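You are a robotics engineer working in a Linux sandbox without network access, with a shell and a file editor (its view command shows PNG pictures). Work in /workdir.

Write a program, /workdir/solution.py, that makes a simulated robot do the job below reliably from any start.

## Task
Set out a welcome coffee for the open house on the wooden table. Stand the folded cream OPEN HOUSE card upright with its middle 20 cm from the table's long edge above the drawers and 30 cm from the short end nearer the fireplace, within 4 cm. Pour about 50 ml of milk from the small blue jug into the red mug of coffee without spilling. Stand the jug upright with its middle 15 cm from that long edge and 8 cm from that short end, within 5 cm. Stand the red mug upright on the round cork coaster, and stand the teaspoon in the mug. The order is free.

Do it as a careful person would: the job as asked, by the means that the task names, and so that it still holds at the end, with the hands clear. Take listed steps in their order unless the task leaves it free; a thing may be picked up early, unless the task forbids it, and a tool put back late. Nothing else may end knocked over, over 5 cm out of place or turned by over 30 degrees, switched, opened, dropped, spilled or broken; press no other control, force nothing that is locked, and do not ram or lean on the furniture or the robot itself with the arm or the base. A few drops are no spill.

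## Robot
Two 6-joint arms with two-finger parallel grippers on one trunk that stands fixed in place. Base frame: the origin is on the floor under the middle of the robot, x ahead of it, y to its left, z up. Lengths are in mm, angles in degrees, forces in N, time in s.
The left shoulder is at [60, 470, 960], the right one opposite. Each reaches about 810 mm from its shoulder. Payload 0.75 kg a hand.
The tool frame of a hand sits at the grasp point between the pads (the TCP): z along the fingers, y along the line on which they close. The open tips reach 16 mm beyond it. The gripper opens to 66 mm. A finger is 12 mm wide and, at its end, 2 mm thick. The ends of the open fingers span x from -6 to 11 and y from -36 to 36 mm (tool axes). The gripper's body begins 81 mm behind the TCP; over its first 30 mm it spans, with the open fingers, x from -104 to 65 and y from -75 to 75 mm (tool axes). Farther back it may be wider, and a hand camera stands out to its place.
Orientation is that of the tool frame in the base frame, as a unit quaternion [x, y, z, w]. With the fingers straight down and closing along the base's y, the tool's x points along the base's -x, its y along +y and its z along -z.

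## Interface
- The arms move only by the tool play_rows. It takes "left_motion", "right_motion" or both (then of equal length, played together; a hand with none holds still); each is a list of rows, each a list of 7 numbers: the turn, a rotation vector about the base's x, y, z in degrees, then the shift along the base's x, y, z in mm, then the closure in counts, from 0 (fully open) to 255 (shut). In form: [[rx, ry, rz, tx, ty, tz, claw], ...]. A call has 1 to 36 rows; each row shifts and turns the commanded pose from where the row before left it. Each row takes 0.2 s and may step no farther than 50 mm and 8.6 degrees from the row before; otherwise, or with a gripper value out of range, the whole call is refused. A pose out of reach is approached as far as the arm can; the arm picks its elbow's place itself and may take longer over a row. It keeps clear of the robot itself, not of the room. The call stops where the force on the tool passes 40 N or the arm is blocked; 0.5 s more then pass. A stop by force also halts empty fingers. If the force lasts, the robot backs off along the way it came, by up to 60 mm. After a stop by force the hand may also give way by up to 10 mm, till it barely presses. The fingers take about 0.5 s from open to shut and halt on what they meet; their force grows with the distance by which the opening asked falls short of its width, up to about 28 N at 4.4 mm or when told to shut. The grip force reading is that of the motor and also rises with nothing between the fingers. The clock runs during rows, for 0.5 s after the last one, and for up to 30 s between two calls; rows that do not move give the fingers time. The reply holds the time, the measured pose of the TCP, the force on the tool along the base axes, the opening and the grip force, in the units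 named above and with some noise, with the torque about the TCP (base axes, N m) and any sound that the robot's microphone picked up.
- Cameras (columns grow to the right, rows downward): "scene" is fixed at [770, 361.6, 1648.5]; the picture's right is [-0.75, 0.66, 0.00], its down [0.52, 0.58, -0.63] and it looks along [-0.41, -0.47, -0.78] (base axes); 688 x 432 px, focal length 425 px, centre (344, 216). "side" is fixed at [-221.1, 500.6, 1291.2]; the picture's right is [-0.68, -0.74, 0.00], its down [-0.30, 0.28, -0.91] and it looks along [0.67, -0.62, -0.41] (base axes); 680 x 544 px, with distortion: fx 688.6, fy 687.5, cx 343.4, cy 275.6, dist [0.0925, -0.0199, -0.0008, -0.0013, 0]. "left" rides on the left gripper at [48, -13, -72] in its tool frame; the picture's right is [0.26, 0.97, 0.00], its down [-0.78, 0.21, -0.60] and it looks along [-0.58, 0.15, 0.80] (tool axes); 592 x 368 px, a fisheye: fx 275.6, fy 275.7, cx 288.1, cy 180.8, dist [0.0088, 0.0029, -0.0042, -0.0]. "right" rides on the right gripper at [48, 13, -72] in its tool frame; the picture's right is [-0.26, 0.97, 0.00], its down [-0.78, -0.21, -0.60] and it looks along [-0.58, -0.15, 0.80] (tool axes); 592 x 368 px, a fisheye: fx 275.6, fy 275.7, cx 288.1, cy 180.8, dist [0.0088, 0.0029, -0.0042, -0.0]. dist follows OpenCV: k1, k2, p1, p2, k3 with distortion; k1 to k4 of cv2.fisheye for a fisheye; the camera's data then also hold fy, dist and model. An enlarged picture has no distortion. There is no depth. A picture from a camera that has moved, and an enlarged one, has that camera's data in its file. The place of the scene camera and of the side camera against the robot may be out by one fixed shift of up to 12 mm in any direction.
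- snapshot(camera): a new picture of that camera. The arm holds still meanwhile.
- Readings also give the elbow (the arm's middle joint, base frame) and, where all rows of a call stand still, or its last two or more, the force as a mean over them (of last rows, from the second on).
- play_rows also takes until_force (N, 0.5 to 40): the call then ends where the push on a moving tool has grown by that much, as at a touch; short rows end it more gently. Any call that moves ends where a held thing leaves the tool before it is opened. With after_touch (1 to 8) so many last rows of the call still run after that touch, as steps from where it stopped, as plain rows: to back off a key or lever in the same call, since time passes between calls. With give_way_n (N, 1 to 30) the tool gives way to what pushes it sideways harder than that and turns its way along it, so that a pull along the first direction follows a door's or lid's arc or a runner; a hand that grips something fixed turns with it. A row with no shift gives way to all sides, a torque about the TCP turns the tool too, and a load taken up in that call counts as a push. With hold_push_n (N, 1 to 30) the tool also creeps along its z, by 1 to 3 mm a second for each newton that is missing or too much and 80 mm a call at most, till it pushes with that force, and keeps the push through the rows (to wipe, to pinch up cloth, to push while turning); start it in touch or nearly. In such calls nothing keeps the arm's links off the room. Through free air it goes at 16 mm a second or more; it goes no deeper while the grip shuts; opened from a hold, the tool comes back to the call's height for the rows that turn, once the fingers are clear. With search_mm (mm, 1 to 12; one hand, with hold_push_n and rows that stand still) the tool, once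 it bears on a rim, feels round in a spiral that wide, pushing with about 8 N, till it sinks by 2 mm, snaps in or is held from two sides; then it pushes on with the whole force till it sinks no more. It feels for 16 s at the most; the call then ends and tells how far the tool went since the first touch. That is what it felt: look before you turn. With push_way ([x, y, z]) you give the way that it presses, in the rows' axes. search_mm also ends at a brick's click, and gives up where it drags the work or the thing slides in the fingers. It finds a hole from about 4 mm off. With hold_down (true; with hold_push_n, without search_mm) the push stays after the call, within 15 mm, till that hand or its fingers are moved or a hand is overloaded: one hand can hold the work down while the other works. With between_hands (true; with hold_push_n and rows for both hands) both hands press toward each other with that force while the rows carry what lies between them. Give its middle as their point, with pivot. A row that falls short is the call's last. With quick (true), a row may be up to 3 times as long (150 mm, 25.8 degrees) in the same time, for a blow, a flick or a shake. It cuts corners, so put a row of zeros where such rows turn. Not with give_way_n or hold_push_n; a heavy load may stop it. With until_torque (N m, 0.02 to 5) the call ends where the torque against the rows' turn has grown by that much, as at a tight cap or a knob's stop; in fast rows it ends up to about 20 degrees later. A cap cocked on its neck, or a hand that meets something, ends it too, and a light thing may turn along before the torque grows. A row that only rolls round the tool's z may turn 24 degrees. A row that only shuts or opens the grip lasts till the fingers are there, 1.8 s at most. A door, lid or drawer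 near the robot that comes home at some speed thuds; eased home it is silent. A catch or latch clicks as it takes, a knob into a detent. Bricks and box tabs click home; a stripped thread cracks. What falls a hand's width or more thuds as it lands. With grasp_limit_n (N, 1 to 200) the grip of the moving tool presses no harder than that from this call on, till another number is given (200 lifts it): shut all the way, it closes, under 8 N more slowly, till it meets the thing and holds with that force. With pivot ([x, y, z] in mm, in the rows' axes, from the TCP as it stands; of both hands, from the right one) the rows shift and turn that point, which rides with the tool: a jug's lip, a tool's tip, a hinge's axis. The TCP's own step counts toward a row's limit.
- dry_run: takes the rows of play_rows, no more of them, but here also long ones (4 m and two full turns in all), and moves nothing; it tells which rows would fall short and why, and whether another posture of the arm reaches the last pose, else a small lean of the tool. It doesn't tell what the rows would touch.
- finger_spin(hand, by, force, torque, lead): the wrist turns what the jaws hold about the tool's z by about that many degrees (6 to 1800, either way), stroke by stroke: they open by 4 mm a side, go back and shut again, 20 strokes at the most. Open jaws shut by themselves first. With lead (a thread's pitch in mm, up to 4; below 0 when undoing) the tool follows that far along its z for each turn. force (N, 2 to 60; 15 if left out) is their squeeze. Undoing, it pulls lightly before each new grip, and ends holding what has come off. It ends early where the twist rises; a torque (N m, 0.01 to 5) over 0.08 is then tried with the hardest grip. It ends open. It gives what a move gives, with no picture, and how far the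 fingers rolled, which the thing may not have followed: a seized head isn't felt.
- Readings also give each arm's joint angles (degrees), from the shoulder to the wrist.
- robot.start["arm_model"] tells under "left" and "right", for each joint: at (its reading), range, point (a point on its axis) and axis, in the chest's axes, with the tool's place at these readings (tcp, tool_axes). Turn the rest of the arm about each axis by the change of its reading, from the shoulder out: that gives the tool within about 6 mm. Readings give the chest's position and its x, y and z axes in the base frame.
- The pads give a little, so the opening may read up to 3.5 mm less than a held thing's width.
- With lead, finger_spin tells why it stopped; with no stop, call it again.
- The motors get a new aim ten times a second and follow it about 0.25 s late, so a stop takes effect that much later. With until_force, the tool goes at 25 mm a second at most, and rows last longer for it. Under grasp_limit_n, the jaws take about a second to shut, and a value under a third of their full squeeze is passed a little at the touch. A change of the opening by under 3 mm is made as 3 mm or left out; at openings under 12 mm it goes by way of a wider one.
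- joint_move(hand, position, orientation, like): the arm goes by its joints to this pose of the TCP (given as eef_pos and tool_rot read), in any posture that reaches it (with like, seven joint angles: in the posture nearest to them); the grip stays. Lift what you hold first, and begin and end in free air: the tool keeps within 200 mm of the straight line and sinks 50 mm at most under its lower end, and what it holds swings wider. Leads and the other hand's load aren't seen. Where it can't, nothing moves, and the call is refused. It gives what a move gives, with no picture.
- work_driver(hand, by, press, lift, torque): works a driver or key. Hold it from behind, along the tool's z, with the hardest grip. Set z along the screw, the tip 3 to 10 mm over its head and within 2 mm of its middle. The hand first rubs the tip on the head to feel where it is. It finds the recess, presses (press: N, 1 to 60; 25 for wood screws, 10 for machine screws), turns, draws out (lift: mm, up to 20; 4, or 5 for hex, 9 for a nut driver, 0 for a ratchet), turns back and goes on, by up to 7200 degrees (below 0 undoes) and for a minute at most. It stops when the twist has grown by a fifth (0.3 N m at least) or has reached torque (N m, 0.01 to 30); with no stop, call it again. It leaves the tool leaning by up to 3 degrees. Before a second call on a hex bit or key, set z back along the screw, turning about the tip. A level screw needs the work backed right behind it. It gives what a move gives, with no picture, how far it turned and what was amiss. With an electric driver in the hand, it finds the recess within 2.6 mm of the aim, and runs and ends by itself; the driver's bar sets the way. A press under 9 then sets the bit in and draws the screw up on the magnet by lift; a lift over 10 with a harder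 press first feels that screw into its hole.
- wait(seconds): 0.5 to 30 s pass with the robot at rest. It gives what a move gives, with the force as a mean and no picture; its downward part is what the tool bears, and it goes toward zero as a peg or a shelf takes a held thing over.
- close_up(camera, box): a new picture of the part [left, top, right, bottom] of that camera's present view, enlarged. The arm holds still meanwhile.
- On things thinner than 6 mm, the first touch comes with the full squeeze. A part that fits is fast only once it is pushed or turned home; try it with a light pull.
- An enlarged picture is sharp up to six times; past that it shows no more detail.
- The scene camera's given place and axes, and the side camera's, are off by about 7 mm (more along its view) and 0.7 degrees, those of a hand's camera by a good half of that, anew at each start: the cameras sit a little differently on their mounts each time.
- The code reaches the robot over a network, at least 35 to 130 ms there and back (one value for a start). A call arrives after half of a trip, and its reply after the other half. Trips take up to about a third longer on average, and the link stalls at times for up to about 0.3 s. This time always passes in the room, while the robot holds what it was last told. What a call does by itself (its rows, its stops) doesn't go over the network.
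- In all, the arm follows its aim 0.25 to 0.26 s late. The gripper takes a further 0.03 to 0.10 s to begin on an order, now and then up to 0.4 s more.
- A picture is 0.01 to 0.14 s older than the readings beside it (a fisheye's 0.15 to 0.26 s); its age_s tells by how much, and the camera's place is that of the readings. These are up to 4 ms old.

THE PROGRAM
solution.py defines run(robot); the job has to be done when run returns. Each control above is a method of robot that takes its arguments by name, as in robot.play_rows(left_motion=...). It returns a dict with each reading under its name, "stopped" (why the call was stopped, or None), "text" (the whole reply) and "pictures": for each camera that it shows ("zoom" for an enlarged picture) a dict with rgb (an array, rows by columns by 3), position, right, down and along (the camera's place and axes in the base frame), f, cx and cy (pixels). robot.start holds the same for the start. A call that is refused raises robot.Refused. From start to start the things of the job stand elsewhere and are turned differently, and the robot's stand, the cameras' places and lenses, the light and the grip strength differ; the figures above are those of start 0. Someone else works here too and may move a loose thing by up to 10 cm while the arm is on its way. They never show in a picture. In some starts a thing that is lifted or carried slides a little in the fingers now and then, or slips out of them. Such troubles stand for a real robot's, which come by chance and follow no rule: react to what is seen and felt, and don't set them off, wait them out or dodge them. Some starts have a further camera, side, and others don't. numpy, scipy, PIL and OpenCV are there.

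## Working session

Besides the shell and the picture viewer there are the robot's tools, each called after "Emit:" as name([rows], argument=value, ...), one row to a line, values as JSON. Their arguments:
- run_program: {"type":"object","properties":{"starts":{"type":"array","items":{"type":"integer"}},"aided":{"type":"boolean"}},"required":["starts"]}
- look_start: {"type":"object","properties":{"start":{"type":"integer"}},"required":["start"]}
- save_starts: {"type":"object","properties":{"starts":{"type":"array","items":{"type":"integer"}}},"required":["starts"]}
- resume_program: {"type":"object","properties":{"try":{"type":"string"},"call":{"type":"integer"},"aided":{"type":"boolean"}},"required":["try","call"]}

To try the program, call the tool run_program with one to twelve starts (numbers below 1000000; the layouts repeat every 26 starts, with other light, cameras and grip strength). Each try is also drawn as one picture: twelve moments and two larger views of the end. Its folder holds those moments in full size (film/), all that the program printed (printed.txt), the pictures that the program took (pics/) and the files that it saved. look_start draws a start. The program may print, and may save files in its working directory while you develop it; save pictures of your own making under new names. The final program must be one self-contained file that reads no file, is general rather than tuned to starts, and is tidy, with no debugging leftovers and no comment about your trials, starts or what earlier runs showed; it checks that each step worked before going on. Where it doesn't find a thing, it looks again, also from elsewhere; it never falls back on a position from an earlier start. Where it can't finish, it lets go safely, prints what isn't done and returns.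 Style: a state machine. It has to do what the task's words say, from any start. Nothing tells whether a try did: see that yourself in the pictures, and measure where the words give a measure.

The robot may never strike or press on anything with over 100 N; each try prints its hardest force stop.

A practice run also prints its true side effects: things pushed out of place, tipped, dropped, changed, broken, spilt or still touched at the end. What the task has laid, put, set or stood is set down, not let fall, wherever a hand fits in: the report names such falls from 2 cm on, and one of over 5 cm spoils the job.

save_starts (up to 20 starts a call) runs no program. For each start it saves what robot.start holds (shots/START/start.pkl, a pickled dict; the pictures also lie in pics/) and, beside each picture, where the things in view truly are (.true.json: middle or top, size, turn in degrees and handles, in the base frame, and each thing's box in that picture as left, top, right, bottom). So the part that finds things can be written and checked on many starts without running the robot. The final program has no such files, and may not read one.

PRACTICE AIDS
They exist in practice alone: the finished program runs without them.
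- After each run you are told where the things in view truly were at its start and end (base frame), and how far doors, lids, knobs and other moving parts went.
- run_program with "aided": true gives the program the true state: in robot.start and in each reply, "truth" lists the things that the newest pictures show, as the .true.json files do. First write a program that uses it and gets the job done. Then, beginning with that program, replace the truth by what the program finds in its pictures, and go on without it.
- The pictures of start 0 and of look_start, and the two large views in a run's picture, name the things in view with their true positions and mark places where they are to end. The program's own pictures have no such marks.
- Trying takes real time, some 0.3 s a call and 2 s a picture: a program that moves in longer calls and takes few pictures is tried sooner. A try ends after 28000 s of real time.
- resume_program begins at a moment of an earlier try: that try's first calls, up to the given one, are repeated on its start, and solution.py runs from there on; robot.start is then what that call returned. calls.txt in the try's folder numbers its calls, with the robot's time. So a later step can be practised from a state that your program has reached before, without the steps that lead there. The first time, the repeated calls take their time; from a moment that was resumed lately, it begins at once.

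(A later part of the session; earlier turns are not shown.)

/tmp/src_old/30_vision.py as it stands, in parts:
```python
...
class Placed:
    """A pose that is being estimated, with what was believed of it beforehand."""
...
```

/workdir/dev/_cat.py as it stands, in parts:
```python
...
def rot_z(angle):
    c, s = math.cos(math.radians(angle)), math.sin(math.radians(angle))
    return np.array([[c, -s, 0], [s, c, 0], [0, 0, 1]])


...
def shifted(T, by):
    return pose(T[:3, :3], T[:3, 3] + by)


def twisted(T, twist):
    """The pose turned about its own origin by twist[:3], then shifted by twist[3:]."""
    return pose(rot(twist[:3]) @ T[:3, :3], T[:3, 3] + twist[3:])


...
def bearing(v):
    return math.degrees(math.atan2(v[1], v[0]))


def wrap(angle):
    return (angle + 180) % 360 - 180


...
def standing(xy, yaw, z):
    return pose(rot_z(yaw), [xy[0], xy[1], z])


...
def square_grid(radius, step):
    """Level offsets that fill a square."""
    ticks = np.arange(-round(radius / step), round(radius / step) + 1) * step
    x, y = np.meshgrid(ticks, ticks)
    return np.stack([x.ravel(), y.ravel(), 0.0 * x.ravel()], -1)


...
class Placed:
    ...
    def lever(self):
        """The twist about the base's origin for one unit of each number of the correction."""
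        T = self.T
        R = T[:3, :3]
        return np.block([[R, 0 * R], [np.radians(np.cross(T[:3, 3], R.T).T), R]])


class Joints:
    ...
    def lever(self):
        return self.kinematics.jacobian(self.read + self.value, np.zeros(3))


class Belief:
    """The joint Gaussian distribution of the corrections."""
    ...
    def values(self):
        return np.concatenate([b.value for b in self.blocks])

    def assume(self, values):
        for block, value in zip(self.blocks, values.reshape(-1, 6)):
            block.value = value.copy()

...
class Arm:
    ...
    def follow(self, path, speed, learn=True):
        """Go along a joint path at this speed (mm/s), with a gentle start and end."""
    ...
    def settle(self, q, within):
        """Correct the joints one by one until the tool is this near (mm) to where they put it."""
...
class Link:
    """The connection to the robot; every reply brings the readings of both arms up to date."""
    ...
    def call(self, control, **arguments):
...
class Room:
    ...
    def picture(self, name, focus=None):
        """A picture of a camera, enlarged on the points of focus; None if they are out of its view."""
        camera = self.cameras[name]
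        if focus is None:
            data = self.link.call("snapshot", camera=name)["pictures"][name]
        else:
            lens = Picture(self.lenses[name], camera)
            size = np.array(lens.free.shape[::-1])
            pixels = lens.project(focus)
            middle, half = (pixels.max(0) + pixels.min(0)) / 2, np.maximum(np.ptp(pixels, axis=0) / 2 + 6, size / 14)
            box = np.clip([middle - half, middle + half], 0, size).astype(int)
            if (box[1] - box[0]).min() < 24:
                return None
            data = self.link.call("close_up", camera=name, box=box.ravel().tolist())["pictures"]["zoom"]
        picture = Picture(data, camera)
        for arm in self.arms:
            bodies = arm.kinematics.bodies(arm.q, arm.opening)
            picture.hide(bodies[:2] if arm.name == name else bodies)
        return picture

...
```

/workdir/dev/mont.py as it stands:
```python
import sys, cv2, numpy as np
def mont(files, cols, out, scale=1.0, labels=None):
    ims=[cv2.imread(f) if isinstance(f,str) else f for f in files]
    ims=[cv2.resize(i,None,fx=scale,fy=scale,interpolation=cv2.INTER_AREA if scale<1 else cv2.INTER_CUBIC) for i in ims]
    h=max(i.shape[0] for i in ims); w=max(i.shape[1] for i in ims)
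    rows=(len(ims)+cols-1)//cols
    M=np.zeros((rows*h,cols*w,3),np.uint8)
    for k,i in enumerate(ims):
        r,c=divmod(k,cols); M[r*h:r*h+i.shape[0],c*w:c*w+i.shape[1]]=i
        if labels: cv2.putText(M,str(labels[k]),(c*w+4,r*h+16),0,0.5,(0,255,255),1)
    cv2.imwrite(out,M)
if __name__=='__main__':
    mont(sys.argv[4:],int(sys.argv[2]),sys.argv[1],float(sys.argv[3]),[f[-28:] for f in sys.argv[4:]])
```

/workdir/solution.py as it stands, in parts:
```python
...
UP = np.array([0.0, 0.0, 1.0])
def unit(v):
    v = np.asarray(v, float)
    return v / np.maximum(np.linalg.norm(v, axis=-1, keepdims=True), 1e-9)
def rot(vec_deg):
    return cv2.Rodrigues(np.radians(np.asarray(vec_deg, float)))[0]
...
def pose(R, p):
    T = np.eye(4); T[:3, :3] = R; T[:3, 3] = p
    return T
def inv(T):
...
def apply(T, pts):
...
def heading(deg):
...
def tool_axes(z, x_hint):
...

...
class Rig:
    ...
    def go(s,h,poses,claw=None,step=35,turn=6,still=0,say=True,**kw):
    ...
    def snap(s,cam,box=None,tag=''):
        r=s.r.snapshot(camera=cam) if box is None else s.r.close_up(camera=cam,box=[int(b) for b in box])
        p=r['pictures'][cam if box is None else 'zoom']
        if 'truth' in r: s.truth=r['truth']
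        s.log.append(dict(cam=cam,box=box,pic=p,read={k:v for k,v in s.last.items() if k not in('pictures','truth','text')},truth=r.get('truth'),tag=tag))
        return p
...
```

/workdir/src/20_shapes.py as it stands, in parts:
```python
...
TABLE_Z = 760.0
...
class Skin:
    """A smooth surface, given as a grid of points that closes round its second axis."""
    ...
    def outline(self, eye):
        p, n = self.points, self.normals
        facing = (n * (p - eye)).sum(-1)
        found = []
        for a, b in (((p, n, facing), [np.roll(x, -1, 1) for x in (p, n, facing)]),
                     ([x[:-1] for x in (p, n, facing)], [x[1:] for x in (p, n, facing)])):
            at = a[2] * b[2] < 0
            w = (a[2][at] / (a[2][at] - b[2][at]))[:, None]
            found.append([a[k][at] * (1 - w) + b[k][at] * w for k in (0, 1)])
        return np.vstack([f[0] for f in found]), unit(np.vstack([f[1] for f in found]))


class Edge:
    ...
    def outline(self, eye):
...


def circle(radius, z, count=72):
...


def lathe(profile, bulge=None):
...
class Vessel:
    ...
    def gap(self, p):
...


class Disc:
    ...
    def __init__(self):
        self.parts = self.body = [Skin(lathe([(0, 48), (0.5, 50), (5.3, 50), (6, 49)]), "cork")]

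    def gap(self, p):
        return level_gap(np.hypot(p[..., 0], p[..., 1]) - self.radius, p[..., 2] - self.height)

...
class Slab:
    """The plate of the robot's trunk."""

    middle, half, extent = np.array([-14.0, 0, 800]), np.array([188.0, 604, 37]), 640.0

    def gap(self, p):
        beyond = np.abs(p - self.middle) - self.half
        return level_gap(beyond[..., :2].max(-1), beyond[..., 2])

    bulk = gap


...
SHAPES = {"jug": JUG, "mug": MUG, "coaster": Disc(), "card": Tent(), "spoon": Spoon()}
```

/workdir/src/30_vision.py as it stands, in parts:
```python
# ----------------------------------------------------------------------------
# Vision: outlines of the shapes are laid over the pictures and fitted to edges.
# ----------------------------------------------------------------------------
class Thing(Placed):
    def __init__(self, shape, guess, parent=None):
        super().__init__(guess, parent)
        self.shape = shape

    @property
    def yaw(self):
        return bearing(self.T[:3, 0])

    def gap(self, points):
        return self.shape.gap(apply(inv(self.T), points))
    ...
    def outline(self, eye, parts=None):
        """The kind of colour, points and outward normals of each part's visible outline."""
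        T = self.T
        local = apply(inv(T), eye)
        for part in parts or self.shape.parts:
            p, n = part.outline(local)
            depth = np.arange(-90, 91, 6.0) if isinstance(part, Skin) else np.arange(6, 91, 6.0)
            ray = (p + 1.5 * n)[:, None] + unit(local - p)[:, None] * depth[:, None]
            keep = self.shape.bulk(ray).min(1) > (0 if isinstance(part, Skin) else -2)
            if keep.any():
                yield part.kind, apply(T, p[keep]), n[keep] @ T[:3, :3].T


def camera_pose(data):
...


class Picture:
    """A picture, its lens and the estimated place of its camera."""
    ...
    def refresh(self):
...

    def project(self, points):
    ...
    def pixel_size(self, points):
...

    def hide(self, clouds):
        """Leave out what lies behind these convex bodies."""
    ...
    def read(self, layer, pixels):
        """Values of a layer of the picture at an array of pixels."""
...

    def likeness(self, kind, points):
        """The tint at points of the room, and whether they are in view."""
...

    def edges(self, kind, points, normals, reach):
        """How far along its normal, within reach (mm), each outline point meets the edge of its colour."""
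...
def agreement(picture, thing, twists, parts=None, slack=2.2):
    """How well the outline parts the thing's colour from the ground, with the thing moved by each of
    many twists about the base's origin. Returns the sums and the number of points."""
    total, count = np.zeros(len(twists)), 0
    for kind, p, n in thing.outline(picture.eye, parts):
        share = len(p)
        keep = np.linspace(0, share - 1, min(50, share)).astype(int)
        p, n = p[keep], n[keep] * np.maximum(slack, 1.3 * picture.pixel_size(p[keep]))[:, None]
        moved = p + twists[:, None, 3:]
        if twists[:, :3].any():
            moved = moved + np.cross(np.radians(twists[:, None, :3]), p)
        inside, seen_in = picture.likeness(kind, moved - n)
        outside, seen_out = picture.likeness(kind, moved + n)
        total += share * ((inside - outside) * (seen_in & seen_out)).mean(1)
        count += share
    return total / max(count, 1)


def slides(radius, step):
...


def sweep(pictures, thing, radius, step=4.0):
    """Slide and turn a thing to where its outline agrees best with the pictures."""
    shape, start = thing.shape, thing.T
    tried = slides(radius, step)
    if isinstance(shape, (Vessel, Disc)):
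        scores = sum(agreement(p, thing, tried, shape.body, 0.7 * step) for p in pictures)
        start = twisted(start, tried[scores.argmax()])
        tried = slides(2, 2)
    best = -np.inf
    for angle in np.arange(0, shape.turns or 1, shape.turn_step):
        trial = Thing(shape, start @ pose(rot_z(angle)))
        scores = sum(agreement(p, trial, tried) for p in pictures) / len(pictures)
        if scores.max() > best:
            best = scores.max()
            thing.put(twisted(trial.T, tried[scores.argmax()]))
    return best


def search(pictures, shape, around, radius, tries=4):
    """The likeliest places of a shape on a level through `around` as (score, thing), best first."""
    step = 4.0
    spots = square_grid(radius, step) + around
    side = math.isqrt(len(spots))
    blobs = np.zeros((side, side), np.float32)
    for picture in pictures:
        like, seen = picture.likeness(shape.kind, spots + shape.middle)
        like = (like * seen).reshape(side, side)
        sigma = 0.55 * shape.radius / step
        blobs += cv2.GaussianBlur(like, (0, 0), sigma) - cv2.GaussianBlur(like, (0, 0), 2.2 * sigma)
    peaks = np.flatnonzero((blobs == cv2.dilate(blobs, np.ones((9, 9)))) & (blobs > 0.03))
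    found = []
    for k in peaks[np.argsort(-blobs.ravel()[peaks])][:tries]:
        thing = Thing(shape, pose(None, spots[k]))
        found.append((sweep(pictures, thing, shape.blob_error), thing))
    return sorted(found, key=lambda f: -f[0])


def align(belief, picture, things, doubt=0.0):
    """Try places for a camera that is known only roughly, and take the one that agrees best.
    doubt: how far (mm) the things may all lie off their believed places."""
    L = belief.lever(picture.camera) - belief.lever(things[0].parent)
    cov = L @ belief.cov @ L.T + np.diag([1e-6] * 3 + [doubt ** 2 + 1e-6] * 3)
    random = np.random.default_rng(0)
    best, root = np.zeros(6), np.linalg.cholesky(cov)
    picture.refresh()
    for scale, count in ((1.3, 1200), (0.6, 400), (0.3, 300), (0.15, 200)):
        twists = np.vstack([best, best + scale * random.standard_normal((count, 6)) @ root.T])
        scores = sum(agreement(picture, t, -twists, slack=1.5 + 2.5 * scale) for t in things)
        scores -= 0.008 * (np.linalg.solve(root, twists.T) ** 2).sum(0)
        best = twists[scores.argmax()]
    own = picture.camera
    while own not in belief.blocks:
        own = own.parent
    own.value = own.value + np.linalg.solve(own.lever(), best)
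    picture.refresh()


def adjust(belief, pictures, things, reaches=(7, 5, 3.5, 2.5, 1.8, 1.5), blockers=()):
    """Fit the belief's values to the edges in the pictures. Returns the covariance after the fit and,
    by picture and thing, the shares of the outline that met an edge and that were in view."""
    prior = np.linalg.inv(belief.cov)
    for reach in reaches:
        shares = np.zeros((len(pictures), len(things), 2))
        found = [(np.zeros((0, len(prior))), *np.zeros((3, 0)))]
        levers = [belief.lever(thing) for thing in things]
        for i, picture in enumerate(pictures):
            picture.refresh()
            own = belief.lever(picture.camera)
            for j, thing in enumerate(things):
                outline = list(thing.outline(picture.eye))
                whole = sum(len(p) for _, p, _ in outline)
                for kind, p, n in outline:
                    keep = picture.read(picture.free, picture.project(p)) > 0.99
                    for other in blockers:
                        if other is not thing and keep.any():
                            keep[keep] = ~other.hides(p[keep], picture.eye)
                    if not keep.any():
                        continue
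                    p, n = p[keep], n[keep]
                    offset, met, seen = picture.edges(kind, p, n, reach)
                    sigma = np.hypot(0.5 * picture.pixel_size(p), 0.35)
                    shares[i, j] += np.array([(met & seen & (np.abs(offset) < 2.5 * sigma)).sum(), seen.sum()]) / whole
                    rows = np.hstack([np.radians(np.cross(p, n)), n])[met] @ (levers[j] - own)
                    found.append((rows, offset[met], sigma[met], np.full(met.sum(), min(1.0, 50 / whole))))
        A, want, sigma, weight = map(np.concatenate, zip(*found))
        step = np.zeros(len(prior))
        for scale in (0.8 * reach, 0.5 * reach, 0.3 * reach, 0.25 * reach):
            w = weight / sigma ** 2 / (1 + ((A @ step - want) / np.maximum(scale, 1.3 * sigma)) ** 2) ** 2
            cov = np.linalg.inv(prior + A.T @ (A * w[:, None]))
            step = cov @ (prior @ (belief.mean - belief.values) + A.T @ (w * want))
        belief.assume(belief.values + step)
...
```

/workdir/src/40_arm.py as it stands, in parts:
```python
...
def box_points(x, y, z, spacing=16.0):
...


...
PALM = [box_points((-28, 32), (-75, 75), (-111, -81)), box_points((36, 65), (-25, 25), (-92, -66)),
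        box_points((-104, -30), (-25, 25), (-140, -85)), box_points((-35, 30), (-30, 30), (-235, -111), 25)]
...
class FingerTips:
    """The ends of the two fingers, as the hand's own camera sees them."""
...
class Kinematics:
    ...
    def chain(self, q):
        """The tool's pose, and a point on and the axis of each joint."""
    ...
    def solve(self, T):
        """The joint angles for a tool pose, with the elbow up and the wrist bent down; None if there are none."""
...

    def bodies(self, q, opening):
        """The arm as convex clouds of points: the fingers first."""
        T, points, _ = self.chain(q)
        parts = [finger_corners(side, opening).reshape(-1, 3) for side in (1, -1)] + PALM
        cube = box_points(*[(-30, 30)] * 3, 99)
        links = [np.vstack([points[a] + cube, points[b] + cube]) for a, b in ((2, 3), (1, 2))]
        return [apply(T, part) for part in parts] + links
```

View /workdir/dev/m1.png

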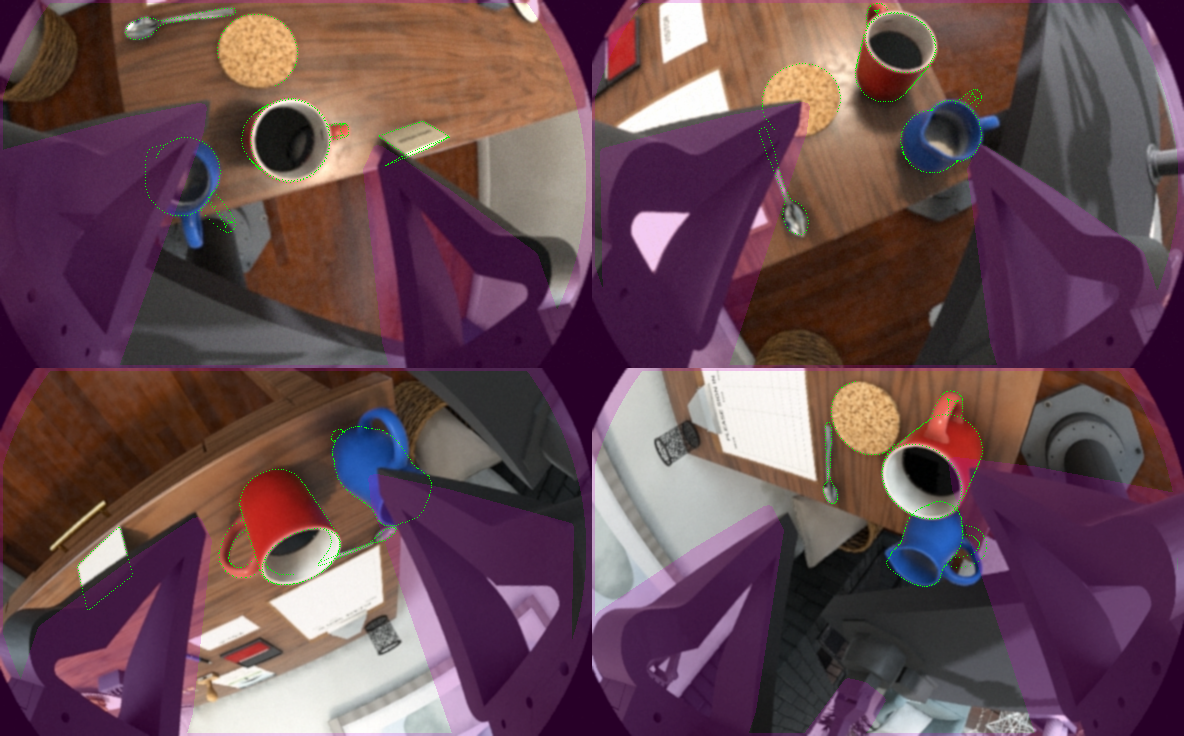

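```bash
cd /workdir; python - <<'E'
s=open('src/30_vision.py').read()
s=s.replace('''        """The kind of colour, points and outward normals of each part's visible outline."""''','''        """Each part with the points and outward normals of its visible outline."""''')
s=s.replace("yield part.kind, apply(T, p[keep])","yield part, apply(T, p[keep])")
s=s.replace('''    for kind, p, n in thing.outline(picture.eye, parts):
        share''','''    for part, p, n in thing.outline(picture.eye, parts):
        share''')
s=s.replace("picture.likeness(kind, moved - n)","picture.likeness(part.kind, moved - n)").replace("picture.likeness(kind, moved + n)","picture.likeness(part.kind, moved + n)")
s=s.replace('''    many twists about the base's origin. Returns the sums and the number of points."""''','''    many twists about the base's origin."""''')
s=s.replace('''    by picture and thing, the shares of the outline that met an edge and that were in view."""''','''    by thing, picture and part, the shares of the outline that met an edge and that were in view."""''')
s=s.replace("        shares = np.zeros((len(pictures), len(things), 2))\n","        shares = [np.zeros((len(pictures), len(thing.shape.parts), 2)) for thing in things]\n")
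s=s.replace('''                for kind, p, n in outline:
                    keep = picture.read''','''                for part, p, n in outline:
                    count = max(len(p), 15)
                    keep = picture.read''')
s=s.replace("picture.edges(kind, p, n, reach)\n                    sigma","picture.edges(part.kind, p, n, reach)\n                    sigma")
s=s.replace("                    shares[i, j] += np.array([(met & seen & (np.abs(offset) < 2.5 * sigma)).sum(), seen.sum()]) / whole\n",
"                    close = met & seen & (np.abs(offset) < 2.5 * sigma)\n                    shares[j][i, thing.shape.parts.index(part)] = close.sum() / count, seen.sum() / count\n")
s=s.replace("    L = belief.lever(picture.camera) - belief.lever(things[0].parent)\n    cov = L @ belief.cov @ L.T + np.diag([1e-6] * 3 + [doubt ** 2 + 1e-6] * 3)\n","    cov = cov + 1e-6 * np.eye(6)\n")
s=s.replace('''def align(belief, picture, things, doubt=0.0):
    """Try places for a camera that is known only roughly, and take the one that agrees best.
    doubt: how far (mm) the things may all lie off their believed places."""''','''def align(belief, picture, things, cov):
    """Try places for a camera that is known only roughly (cov: of its twist), and take the one that agrees best."""''')
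s=s.replace('''    best = -np.inf
    for angle in np.arange(0, shape.turns or 1, shape.turn_step):
        trial = Thing(shape, start @ pose(rot_z(angle)))
        scores = sum(agreement(p, trial, tried) for p in pictures) / len(pictures)
        if scores.max() > best:
            best = scores.max()
            thing.put(twisted(trial.T, tried[scores.argmax()]))
    return best
''','''    best = -np.inf, None
    for angle in np.arange(0, shape.turns or 1, shape.turn_step):
        trial = Thing(shape, start @ pose(rot_z(angle)))
        scores = sum(agreement(p, trial, tried) for p in pictures)
        if scores.max() > best[0]:
            best = scores.max(), twisted(trial.T, tried[scores.argmax()])
    return best
''')
s=s.replace('''def sweep(pictures, thing, radius, step=4.0):
    """Slide and turn a thing to where its outline agrees best with the pictures."""
    shape, start = thing.shape, thing.T
    tried = slides(radius, step)
    if isinstance(shape, (Vessel, Disc)):
        scores = sum(agreement(p, thing, tried, shape.body, 0.7 * step) for p in pictures)''','''def sweep(pictures, shape, start, radius, step=4.0):
    """Slide and turn a shape to where its outline agrees best with the pictures: (score, pose)."""
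    tried = slides(radius, step)
    if isinstance(shape, (Vessel, Disc)):
        scores = sum(agreement(p, Thing(shape, start), tried, shape.body, 0.7 * step) for p in pictures)''')
s=s.replace('''    """The likeliest places of a shape on a level through `around` as (score, thing), best first."""''','''    """The likeliest place of a shape on the level through `around`: (score, pose)."""''')
s=s.replace('''    found = []
    for k in peaks[np.argsort(-blobs.ravel()[peaks])][:tries]:
        thing = Thing(shape, pose(None, spots[k]))
        found.append((sweep(pictures, thing, shape.blob_error), thing))
    return sorted(found, key=lambda f: -f[0])
''','''    found = [sweep(pictures, shape, pose(None, spots[k]), shape.blob_error)
             for k in peaks[np.argsort(-blobs.ravel()[peaks])][:tries]]
    return max(found, key=lambda f: f[0], default=(0.0, None))
''')
s=s.replace('''        self.shape = shape

    @property
    def yaw''','''        self.shape = shape

    def place(self, T, parent):
        self.put(inv(parent.T) @ T, parent)

    @property
    def yaw''')
s+='''def find_corner(pictures, inside, blockers):
    """The corner of the table on the robot's side of the points `inside`, from the edges that the pictures
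    agree on at the table's height. Returns (score, pose): x runs from the long edge inward, y outward along
    the long edge."""
    step, centre = 3.0, np.r_[inside.mean(0)[:2], TABLE_Z]
    grid = square_grid(540, step) + centre
    side = math.isqrt(len(grid))
    maps = []
    for picture in pictures:
        pixels = picture.project(grid)
        seen = (picture.read(picture.free, pixels) > 0.99) & (picture.pixel_size(grid) < 3.5)
        for thing in blockers:
            shadow = apply(thing.T, thing.shape.cloud)
            share = (picture.eye[2] - TABLE_Z) / np.maximum(picture.eye[2] - shadow[:, 2:], 10)
            shadow = (picture.eye + (shadow - picture.eye) * share - grid[0])[:, :2] / step
            seen &= cv2.fillConvexPoly(np.ones((side, side), np.uint8), cv2.convexHull(shadow.astype(np.int32)), 0).ravel() > 0
        colour = np.log(picture.read(picture.rgb, pixels) + 15)
        maps.append(np.column_stack([colour, seen]).astype(np.float32).reshape(side, side, 4))
    best, middle = (0.0, None), (side - 1) / 2
    outward = bearing(centre)
    for yaw in np.arange(outward - 70, outward + 70, 1.5):
        sums = np.zeros((2, 2, side, side), np.float32)
        for flat in maps:
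            turned = cv2.warpAffine(flat, cv2.getRotationMatrix2D((middle, middle), yaw, 1), (side, side))
            for k, run in enumerate(((1, 13), (13, 1))):
                smooth = cv2.blur(turned, run)
                a, b = np.roll(smooth, 1, 1 - k), np.roll(smooth, -1, 1 - k)
                seen = np.minimum(a[..., 3], b[..., 3]) > 0.995
                sums[k] += np.minimum(np.abs(a - b)[..., :3].max(-1) / 0.3, 1) * seen, seen
        edge = sums[:, 0] / (sums[:, 1] + 0.7)
        long_edge = cv2.boxFilter(edge[0], -1, (1, 170), anchor=(0, 169), borderType=cv2.BORDER_CONSTANT)
        short_edge = cv2.boxFilter(edge[1], -1, (110, 1), anchor=(0, 0), borderType=cv2.BORDER_CONSTANT)
        frame = standing(centre, yaw, TABLE_Z)
        local = apply(inv(frame), inside)
        ticks = (np.arange(side) - middle) * step
        room_x, room_y = local[:, 0].min() - ticks[None], ticks[:, None] - local[:, 1].max()
        score = (long_edge + short_edge) * ((room_x > 8) & (room_x < 200) & (room_y > 8) & (room_y < 200))
        row, column = np.unravel_index(score.argmax(), score.shape)
        if score.max() > best[0]:
            best = score.max(), frame @ pose(None, [ticks[column], ticks[row], 0])
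    return best


'''
open('src/30_vision.py','w').write(s)
s=open('src/20_shapes.py').read()
s=s.replace('''[Skin(lathe([(0, 48), (0.5, 50), (5.3, 50), (6, 49)]), "cork")]\n''','''[Skin(lathe([(0, 48), (0.5, 50), (5.3, 50), (6, 49)]), "cork")]\n        self.cloud = circle(self.radius, self.height, 24)\n''')
s=s.replace('''np.array([188.0, 604, 37]), 640.0\n''','''np.array([188.0, 604, 37]), 640.0\n    cloud = middle + half * np.array(list(itertools.product((1, -1), repeat=3)))\n''')
open('src/20_shapes.py','w').write(s)
E
cat > src/50_room.py <<'E'
# ----------------------------------------------------------------------------
# The room: where things are, kept up to date from all cameras.
# ----------------------------------------------------------------------------

ON_TABLE = [0.05, 0.05, 10, 6, 6, 0.1]
IN_HAND = [3, 3, 3, 3, 3, 3]
SLACK = np.array([0.3, 0.3, 0.3, 1.2, 1.2, 1.2])


class Room:
    def __init__(self, link):
        self.link, self.arms, self.belief = link, link.arms, Belief()
        self.table, self.slab = Placed(np.eye(4)), Thing(Slab(), np.eye(4))
        self.things, self.evidence, self.corner = {}, {}, None
        self.cameras = {arm.name: arm.camera for arm in self.arms}
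        self.lenses = link.robot.start["pictures"]
        self.fixed = [name for name in ("scene", "side") if name in self.lenses]
        for name in self.fixed:
            self.cameras[name] = Placed(camera_pose(self.lenses[name]))
            self.belief.admit(self.cameras[name], [0.6, 0.6, 0.6, 8, 8, 9])
        for arm in self.arms:
            self.belief.admit(arm.joints, [0.8, 1, 1, 2.5, 2.5, 2.5])
            self.belief.admit(arm.camera, [0.3, 0.3, 0.3, 3.5, 3.5, 3.5])

    def picture(self, name, focus=None):
        """A picture of a camera, enlarged on the points of focus; None if they are out of its view."""
        camera = self.cameras[name]
        if focus is None:
            data = self.link.call("snapshot", camera=name)["pictures"][name]
        else:
            lens = Picture(self.lenses[name], camera)
            size = np.array(lens.free.shape[::-1])
            pixels = lens.project(focus)
            middle, half = (pixels.max(0) + pixels.min(0)) / 2, np.maximum(np.ptp(pixels, axis=0) / 2 + 6, size / 14)
            box = np.clip([middle - half, middle + half], 0, size).astype(int)
            if (box[1] - box[0]).min() < 24:
                return None
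            data = self.link.call("close_up", camera=name, box=box.ravel().tolist())["pictures"]["zoom"]
        picture = Picture(data, camera)
        for arm in self.arms:
            bodies = arm.kinematics.bodies(arm.hand.T, arm.q, arm.opening)
            picture.hide(bodies[:2] if arm.name == name else bodies)
        return picture

    def close_ups(self, things, margin):
        corners = box_points(*[(-margin, margin)] * 2, (0, 1), 999)
        focus = np.vstack([apply(t.T, t.shape.cloud[::3])[:, None] + corners for t in things]).reshape(-1, 3)
        return [p for p in (self.picture(name, focus) for name in self.fixed) if p]

    def calibrate_mount(self, arm, pictures):
        """Find where the hand's camera sits from where it sees the finger tips."""
        tips = Thing(FingerTips(arm.opening), np.eye(4), arm.hand)
        for picture in pictures:
            picture.free[3:-3, 3:-3] = 1
            picture.refresh()
        across = square_grid(11, 1.0) @ arm.camera.T[:3, :3].T
        tried = np.hstack([0 * across, across])
        best = tried[sum(agreement(p, tips, tried, slack=1.0) for p in pictures).argmax()]
        arm.camera.value = arm.camera.value - np.r_[0, 0, 0, best[3:] @ arm.camera.T[:3, :3]]
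        cov, shares = adjust(self.belief, pictures, [tips], (2.5, 2, 1.5, 1, 1))
        self.tipshare = shares[0][..., 0]
        if shares[0][..., 0].max(0).min() < 0.5:
            self.belief.assume(self.belief.mean)
            return False
        self.belief.cov, self.belief.mean = cov, self.belief.values
        return True

    def locate_roughly(self):
        """Look for the missing things all over the table in front of the robot."""
        pictures = [self.picture(name) for name in self.fixed]
        for name, shape in SHAPES.items():
            if name not in self.things:
                score, T = search(pictures[:1], shape, np.array([450, 0, TABLE_Z]), 500, tries=6)
                if T is not None:
                    self.things[name] = Thing(shape, T, self.table)

    def fit(self, pictures):
        """Fit everything to the pictures; returns the covariance and the shares by thing."""
        things = list(self.things.values())
        blockers = [t for t in things if t.shape.height > 30] + [self.slab]
        cov, shares = adjust(self.belief, pictures, things, blockers=blockers)
        return cov, dict(zip(self.things, shares))

    def admit(self, thing):
        thing.put(thing.local, thing.parent)
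        self.belief.admit(thing, ON_TABLE if thing.parent is self.table else IN_HAND)

    def observe(self, arms, doubt=0.0):
        """Bring the belief up to date with pictures of these arms' cameras and the fixed ones."""
        self.link.call("wait", seconds=0.5)
        for arm in arms:
            arm.hand.put(np.eye(4), arm.joints)
            self.belief.admit(arm.hand, SLACK if arm.load is None else 2 * SLACK)
        self.belief.admit(self.table, [1e-3, 1e-3, 3, 40, 40, 1e-3])
        for thing in self.things.values():
            self.admit(thing)
        pictures = [self.picture(arm.name) for arm in arms] + self.close_ups(self.things.values(), 25)
        standing_things = [t for t in self.things.values() if t.parent is self.table]
        at_things = np.hstack([np.radians(np.cross(np.eye(3), standing_things[0].at).T), np.eye(3)])
        for picture in pictures:
            L = self.belief.lever(picture.camera)
            cov = L @ self.belief.cov @ L.T
            if np.trace(at_things @ cov @ at_things.T) > 7 ** 2:
                align(self.belief, picture, standing_things, cov + np.diag([0] * 3 + [doubt ** 2] * 3))
        cov, shares = self.fit(pictures)
        moved = [name for name in shares if self.seek(name, shares[name], pictures)]
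        if moved:
            cov, shares = self.fit(pictures)
        self.belief.cov, self.belief.mean = cov, self.belief.values
        self.shares, self.moved = shares, moved
        return pictures

    def seek(self, name, shares, pictures):
        """Search for a thing that isn't seen where it was believed to be; True if it was found elsewhere."""
        thing = self.things[name]
        met, seen = shares.sum(0).T
        if thing.parent is not self.table or (met > 0.4 * seen - 0.1).all():
            return False
        stay = np.zeros((1, 6))
        if met.sum() > 0.4 * seen.sum() and isinstance(thing.shape, Vessel):
            score, T = sweep(pictures, thing.shape, thing.T, 4)
        else:
            pictures = pictures + self.close_ups([thing], 130)
            score, T = search(pictures, thing.shape, thing.at, 200)
        if T is None or score < sum(agreement(p, thing, stay)[0] for p in pictures) + 0.05:
            return False
        thing.place(T, self.table)
        self.admit(thing)
        return True


E
python - <<'E'
s=open('/workdir/src/40_arm.py').read()
s=s.replace('''    def bodies(self, q, opening):
        """The arm as convex clouds of points: the fingers first."""
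        T, points, _ = self.chain(q)
''','''    def bodies(self, T, q, opening):
        """The arm as convex clouds of points: the fingers first."""
        points = self.chain(q)[1]
''')
open('/workdir/src/40_arm.py','w').write(s)
E
cat > src/60_plan.py <<'E'
# ----------------------------------------------------------------------------
# Planning: clearances, ways through the air and places to look from.
# ----------------------------------------------------------------------------

PALM_POINTS = np.vstack(PALM)


def clearance(points, obstacles):
    """The least distance of the points from the things."""
    least = 99.0
    for thing in obstacles:
        local = apply(inv(thing.T), points)
        near = local[((local - thing.shape.middle) ** 2).sum(-1) < (thing.shape.extent + 70) ** 2]
        if len(near):
            least = min(least, thing.shape.gap(near).min())
    return least


def joint_line(a, b, spacing=3.0):
    return np.linspace(a, b, int(np.abs(b - a).max() / spacing) + 2)


def viewpoints(arm, target, count):
    """Postures, as unlike as can be, from which the hand's camera looks down on a point."""
    found = []
    for distance in (290, 340, 400, 470, 550, 650):
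        for tilt, toward, roll in itertools.product((0, 15, 30, 45), range(0, 360, 45), range(0, 360, 30)):
            R = tool_axes(rot(tilt * heading(toward)) @ -UP, heading(roll))
            eye = target - R @ unit([-0.4, 0, 0.9]) * distance
            T = pose(R, eye - R @ arm.camera.local[:3, 3])
            q = arm.solve(T, leeway=20)
            if q is not None and apply(T, np.vstack([PALM_POINTS, [0, 0, 16]]))[:, 2].min() > TABLE_Z + 180 and abs(q[3]) < 60:
                found.append(q)
        if len(found) > 50:
            break
    found = np.array(found).reshape(-1, 6)
    chosen = [arm.q]
    while len(chosen) <= min(count, len(found)):
        gaps = np.linalg.norm((found[:, None] - chosen) * [2, 2, 2, 1.5, 1.5, 0.6], axis=-1)
        chosen.append(found[gaps[:, 0].argmin() if len(chosen) == 1 else gaps[:, 1:].min(1).argmax()])
    return sorted(chosen[1:], key=lambda q: q[5])


E
cat > build.sh <<'E'
#!/bin/bash
# build.sh [experiment.py] : solution.py = parts (+ experiment)
cd /workdir
if [ -n "$1" ]; then cat src/[0-8]*.py dev/dbg.py "$1" > solution.py; else cat src/*.py > solution.py; fi
python -m py_compile solution.py && wc -l solution.py
E
chmod +x build.sh
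cat > dev/dbg.py <<'E'
import pickle, time
np.set_printoptions(precision=1, suppress=True, linewidth=220)
NAMES={'jug':'milk jug','mug':'mug','card':'open house sign','coaster':'coaster','spoon':'teaspoon'}
_LOG=open('log.txt','w')
def say(*a):
    print(*a,file=_LOG,flush=True)
def true_pose(n,t):
    c=np.array(t['centre']); y=t['yaw']
    if n=='mug': c=c-18.6*heading(y)
    if n=='jug': c=c-18.9*heading(y)
    if n=='spoon': c=c+48*heading(y); y+=180
    return standing(c,y,t['foot_top_z'][0])
def draw(pic,things,scale=1,mask=True):
    im=np.clip(pic.rgb[:,:,::-1],0,255).astype(np.uint8).copy()
    if mask: im[pic.free<0.5]=im[pic.free<0.5]*0.85+[25,0,25]
    for t in things:
        for k,p,n in t.outline(pic.eye):
            for x,y in np.round(pic.project(p)).astype(int):
                if 0<=x<im.shape[1] and 0<=y<im.shape[0]: im[y,x]=(0,255,0)
    return im
_N=[0]
def dump(pics,things,tag=''):
    ims=[draw(p,things) for p in pics]; h=max(i.shape[0] for i in ims)
    cv2.imwrite('v%03d%s.jpg'%(_N[0],tag),np.hstack([np.pad(i,((0,h-i.shape[0]),(0,0),(0,0))) for i in ims])); _N[0]+=1
def errs(room,truth):
    th={t['name']:t for t in truth if 'centre' in t}; out=''
    for n,t in room.things.items():
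        if NAMES[n] in th:
            T=true_pose(n,th[NAMES[n]]); out+=' %s(%4.1f %4.1f %4.1f)'%(n[:3],*(t.at-T[:3,3])[:2],wrap((t.yaw-bearing(T[:3,0]))*360/max(t.shape.turns,1))*t.shape.turns/360)
    return out
def ratios(room):
    return ' '.join(n[:3]+':'+','.join('%.1f/%.1f'%tuple(x) for x in s.sum(0)) for n,s in room.shares.items())
E
cat > dev/e4.py <<'E'
def run(robot):
    link=Link(robot); room=Room(link); t0=time.process_time(); truth=robot.start.get('truth',[])
    for arm in link.arms:
        arm.go([shifted(arm.hand.T,[0,0,30])],150); arm.follow(joint_line(arm.q,HOME),200)
    room.locate_roughly(); say(errs(room,truth))
    room.observe([]); say(errs(room,truth),room.moved,ratios(room))
    keep=[]
    for arm in link.arms:
        mid=np.median([t.at for t in room.things.values()],0)+[0,0,20]
        views=viewpoints(arm,mid,4); pics=[]
        for q in views[:0:-1]:
            arm.follow(joint_line(arm.q,q),220); pics.append(room.picture(arm.name))
        ok=room.calibrate_mount(arm,pics); say(arm.name,'mount',ok,arm.camera.value,room.tipshare.ravel())
        for q in views:
            arm.follow(joint_line(arm.q,q),220); arm.settle(q,1.5); e=arm.q-q; pics=room.observe([arm],10); keep.append(pics[0]); dump(pics,room.things.values())
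            say(arm.name[0],q.astype(int),e,errs(room,truth),arm.joints.value,arm.hand.value[3:],room.moved); say('      ',ratios(room))
        arm.follow(joint_line(arm.q,HOME),220)
    keep+=[room.picture(n) for n in room.fixed]
    t1=time.process_time()
    sc,T=find_corner(keep,np.array([t.at for t in room.things.values()]),[t for t in room.things.values() if t.shape.height>30]+[room.slab])
    c=[t for t in truth if t['name']=='coaster' and 'centre' in t][0]; y=c['yaw']
    say('corner',sc,apply(inv(T),room.things['coaster'].at),bearing(T[:3,0])-y,time.process_time()-t1,t1-t0,link.last.get('t'))
    for p in keep: p.camera=None; p.tints={}; p.rgb=p.rgb.astype(np.uint8); p.free=p.free.astype(np.uint8)
    pickle.dump(dict(log=link.log,pics=[p.__dict__ for p in keep],things={n:t.T for n,t in room.things.items()}),open('log.pkl','wb'))
E
./build.sh dev/e4.py
```

```text
1213 solution.py
```

Emit:
run_program(starts=[3,7], aided=true)

```text
start 3: the program crashed; ended at 11 s after 7 calls; force stops 0; side effects: none; picture: runs/007_start3/film.png
truly, at the start (base frame, mm): open house sign middle [478.0, -54.0, 788.0], turned 140.0 degrees; milk jug middle [269.0, 179.0, 810.0], turned -141.0 degrees; mug middle [380.0, 108.0, 807.0], turned -48.0 degrees; coaster top [453.0, 198.0, 766.0], turned 45.0 degrees; teaspoon middle [431.0, 304.0, 767.0], turned 135.0 degrees; coffee mug top [368.0, 121.0, 767.0], turned -48.0 degrees; coaster middle [453.0, 198.0, 763.0], turned 45.0 degrees; sign-in sheet middle [603.0, 377.0, 763.0], its own corners [[428.0, 355.0, 763.0], [581.0, 202.0, 764.0], [778.0, 399.0, 764.0], [626.0, 552.0, 764.0]], 100% lying open; clipboard middle [615.0, 389.0, 769.0], turned 45.0 degrees
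truly, at the end (base frame, mm): open house sign middle [478.0, -54.0, 788.0], turned 140.0 degrees; milk jug middle [269.0, 179.0, 810.0], turned -141.0 degrees; mug middle [380.0, 108.0, 807.0], turned -48.0 degrees; coaster top [453.0, 198.0, 766.0], turned 45.0 degrees; teaspoon middle [431.0, 304.0, 767.0], turned 135.0 degrees; coffee mug top [368.0, 121.0, 767.0], turned -48.0 degrees
Traceback (most recent call last):
  File "solution.py", line 1195, in run
    room.observe([]); say(errs(room,truth),room.moved,ratios(room))
    ~~~~~~~~~~~~^^^^
  File "solution.py", line 1080, in observe
    pictures = [self.picture(arm.name) for arm in arms] + self.close_ups(self.things.values(), 25)
                                                          ~~~~~~~~~~~~~~^^^^^^^^^^^^^^^^^^^^^^^^^^
  File "solution.py", line 1030, in close_ups
    focus = np.vstack([apply(t.T, t.shape.cloud[::3])[:, None] + corners for t in things]).reshape(-1, 3)
            ~~~~~~~~~^^^^^^^^^^^^^^^^^^^^^^^^^^^^^^^^^^^^^^^^^^^^^^^^^^^^^^^^^^^^^^^^^^^^^
ValueError: need at least one array to concatenate

start 7: the program ran to its end; ended at 144 s after 98 calls; force stops 0; side effects: none; picture: runs/007_start7/film.png
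truly, at the start (base frame, mm): open house sign middle [383.0, -368.0, 788.0], turned 159.0 degrees; milk jug middle [313.0, -42.0, 810.0], turned -3.0 degrees; mug middle [314.0, -205.0, 807.0], turned -102.0 degrees; coaster top [460.0, -180.0, 766.0], turned 0.0 degrees; teaspoon middle [520.0, -90.0, 767.0], turned 90.0 degrees; coffee mug top [318.0, -187.0, 767.0], turned -102.0 degrees; coaster middle [460.0, -180.0, 763.0], turned 0.0 degrees
truly, at the end (base frame, mm): open house sign middle [383.0, -368.0, 788.0], turned 159.0 degrees; milk jug middle [313.0, -42.0, 810.0], turned -3.0 degrees; mug middle [314.0, -205.0, 807.0], turned -102.0 degrees; coaster top [460.0, -180.0, 766.0], turned 0.0 degrees; teaspoon middle [520.0, -90.0, 767.0], turned 90.0 degrees; coffee mug top [318.0, -187.0, 767.0], turned -102.0 degrees; red zero key middle [569.0, -559.0, 783.0], slid to -0.0 (shut 0.0, open 6.0); count key middle [569.0, -592.0, 783.0], slid to -0.0 (shut 0.0, open 6.0); tens wheel middle [611.0, -572.0, 792.0], turned to -0.0 degrees (shut -10.0, open 334.0); ones wheel middle [611.0, -587.0, 792.0], turned to -0.0 degrees (shut -10.0, open 334.0); visitor counter middle [592.0, -580.0, 785.0], turned 0.0 degrees; left number wheel middle [579.0, -681.0, 790.0], turned to 0.0 degrees (shut 0.0, open 360.0); middle number wheel middle [579.0, -700.0, 790.0], turned to 0.0 degrees (shut 0.0, open 360.0); right number wheel middle [579.0, -719.0, 790.0], turned to 0.0 degrees (shut 0.0, open 360.0); pen middle [630.0, -495.0, 765.0], turned 4.0 degrees; key box lid middle [640.0, -700.0, 799.0], turned to -0.0 degrees (shut 0.0, open 110.0)
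truly, parts that move: count key slides from 0 (shut) to 6 (open) mm: -0 at the start, -0 to -0 on the way, -0 at the end; key box lid turns from 0 (shut) to 110 (open) degrees: -0 at the start, -0 to -0 on the way, -0 at the end; red zero key slides from 0 (shut) to 6 (open) mm: -0 at the start, -0 to -0 on the way, -0 at the end; left number wheel turns from 0 (shut) to 360 (open) degrees: 0 at the start, 0 to 0 on the way, 0 at the end; middle number wheel turns from 0 (shut) to 360 (open) degrees: 0 at the start, 0 to 0 on the way, 0 at the end; right number wheel turns from 0 (shut) to 360 (open) degrees: 0 at the start, 0 to 0 on the way, 0 at the end; tens wheel turns from -10 (shut) to 334 (open) degrees: -0 at the start, -0 to -0 on the way, -0 at the end; ones wheel turns from -10 (shut) to 334 (open) degrees: -0 at the start, -0 to -0 on the way, -0 at the end
```

```bash
cd /workdir; cat runs/007_start7/log.txt; cat runs/007_start3/calls.txt | cut -c1-150; ls runs/007_start3/pics
```

```text
 jug( 3.9 -9.0  3.0) mug( 4.1 -7.2 -2.0) coa( 2.0 -8.0  0.0) car( 3.0 -4.0  3.0) spo( 2.0 -10.0  0.0)
 jug( 9.1  2.1 -0.1) mug( 9.1  3.5 -0.1) coa( 8.1  4.0  0.0) car( 8.9  5.2  0.1) spo( 6.6  1.1  0.4) [] jug:1.6/2.0,1.7/2.0 mug:1.3/2.0,1.7/2.0,1.4/2.0 coa:1.4/1.5 car:1.4/1.7,0.7/1.0 spo:1.4/1.8
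left mount True [ 0.1  0.1 -0.1  0.9  0.9  1.9] [0.2 0.9 0.5 1.  0.8 0.4]
l [ 41  21  81  26  58 -59] [ 0.   0.2 -0.1  0.1 -0.1 -0.1]  jug( 4.4  4.3  0.0) mug( 4.8  5.6 -0.0) coa( 3.8  6.6  0.0) car( 5.1  7.3  0.4) spo( 2.5  3.7  0.2) [-0.3  0.1 -0.2 -0.9  1.2  0.5] [-0.1  0.2 -0.1] []
       jug:2.4/2.8,2.5/3.0 mug:1.7/2.6,2.1/2.6,1.4/2.0 coa:2.4/2.5 car:1.6/1.9,1.6/2.0 spo:2.3/2.8
l [ 87  42  42 -44  91 -27] [-0.1  0.   0.1  0.1  0.1 -0.1]  jug( 5.0  3.8 -0.2) mug( 5.1  5.1  1.1) coa( 4.1  6.1  0.0) car( 5.1  6.8  0.4) spo( 2.9  3.2  0.1) [-0.6  0.4 -0.3 -0.3  1.3 -0.3] [ 0.1 -1.   1.1] []
       jug:2.4/2.9,2.4/3.0 mug:1.8/2.9,2.5/3.0,2.2/3.0 coa:2.4/2.5 car:1.6/1.9,1.7/2.0 spo:2.3/2.7
l [ 52  37  62  35  47 125] [-0.   0.  -0.2  0.1  0.1  0.3]  jug( 5.8  3.8 -0.0) mug( 5.9  5.0  0.1) coa( 4.7  6.0  0.0) car( 5.8  6.8  0.3) spo( 3.8  3.0  0.1) [-0.6  0.5 -0.5 -0.5  1.3 -0.4] [-0.   0.6  0.1] []
       jug:2.3/2.8,2.2/3.0 mug:2.0/3.0,2.7/3.0,2.0/3.0 coa:2.1/2.2 car:1.6/1.8,1.0/1.4 spo:1.4/1.8
l [ 91  24  85 -45  45 151] [ 0.  -0.  -0.1  0.1 -0.   0.2]  jug( 4.6  4.0 -0.0) mug( 4.8  5.1  0.7) coa( 3.7  6.2  0.0) car( 4.9  7.0  0.5) spo( 2.6  3.3  0.1) [-0.6  0.3 -0.1 -0.4  1.3 -0.3] [-0.9  1.2  0.9] []
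       jug:2.3/2.7,2.3/3.0 mug:1.9/3.0,2.4/3.0,2.1/3.0 coa:1.9/2.0 car:1.6/1.8,1.7/2.0 spo:2.3/2.8
right mount True [ 0.1 -0.1 -0.3 -4.9  1.3 -3.3] [0.8 1.  0.9 0.8 0.6 0.9]
r [  32   -6  119   10   38 -150] [-0.2  0.1 -0.2  0.1  0.3 -0.5]  jug( 2.9  3.2  0.0) mug( 2.7  4.2  0.0) coa( 1.6  5.2  0.0) car( 2.5  5.9  0.3) spo( 1.0  2.0 -0.1) [-0.4  0.7 -0.4  2.2  0.3  2.2] [ 0.3 -0.1  0.1] []
       jug:1.6/2.0,1.9/2.4 mug:1.7/2.4,1.7/2.1,1.6/2.1 coa:2.2/2.3 car:2.2/2.8,1.4/1.9 spo:2.2/2.8
r [ 68  37  64 -40  97 -85] [ 0.   0.   0.1  0.1  0.2 -0.2]  jug( 1.1  2.1 -0.2) mug( 0.7  3.3 -0.6) coa(-0.5  3.6  0.0) car(-0.1  4.7  0.2) spo(-0.8  1.4 -0.1) [-0.6  0.3 -0.3  1.6  1.   3. ] [0.9 0.5 1.4] []
       jug:2.5/2.9,2.2/3.0 mug:1.9/2.7,2.1/2.4,1.5/2.0 coa:2.4/2.5 car:1.4/1.7,1.6/2.0 spo:2.3/2.8
r [ 70  -6 128 -55  54 -37] [-0.1 -0.1  0.2 -0.3 -0.3  0. ]  jug( 0.4  1.8 -0.2) mug(-0.3  2.9 -0.2) coa(-1.1  3.1 -0.0) car(-1.2  4.2  0.1) spo(-1.6  0.9 -0.1) [-0.6  0.3 -0.3  1.6  1.1  3. ] [ 0.  -0.5  1.5] []
       jug:2.4/2.9,2.6/3.0 mug:1.7/2.7,2.5/2.8,1.6/2.1 coa:2.4/2.5 car:1.8/2.1,1.0/1.4 spo:2.2/2.6
r [18 15 92 26 86  9] [ 0.1 -0.   0.   0.   0.1 -0.5]  jug( 0.1  1.2 -0.3) mug(-0.4  2.2 -0.7) coa(-1.2  2.5 -0.0) car(-1.4  3.5 -0.0) spo(-1.7 -1.1 -0.0) [-0.6  0.1 -0.2  1.8  1.   2.8] [0.2 1.6 0.3] []
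       jug:1.4/1.8,1.6/2.0 mug:1.2/2.0,1.5/1.8,2.1/2.9 coa:1.7/1.8 car:1.9/2.6,1.1/1.6 spo:1.4/1.8
corner 1.2054268 [ 184.9 -179.6   -0. ] -0.8336308655751452 22.274611152000002 8.911318264999998 None
1 1.4 s play_rows
2 3.8 s play_rows
3 5.2 s play_rows
4 9.4 s play_rows
5 9.4 s snapshot
6 9.5 s snapshot
7 10.7 s wait
000_left.json
000_left.png
000_right.json
000_right.png
000_scene.json
000_scene.png
000_side.json
000_side.png
006_scene.json
006_scene.png
007_side.json
007_side.png
```

```bash
cd /workdir; python dev/mont.py dev/m1.png 2 0.8 runs/007_start3/pics/000_scene.png runs/007_start3/pics/006_scene.png; cat runs/007_start3/pics/006_scene.json; ls runs/007_start7/*.jpg | head -3
```

```text
{"position": [313.8, -574.1, 1328.2], "right": [0.9999, -0.0112, 0.0], "down": [-0.0057, -0.5092, -0.8606], "along": [0.0097, 0.8606, -0.5092], "f": 586.5, "cx": 344.0, "cy": 216.0, "age_s": 0.032}runs/007_start7/v000.jpg
runs/007_start7/v001.jpg
runs/007_start7/v002.jpg
```

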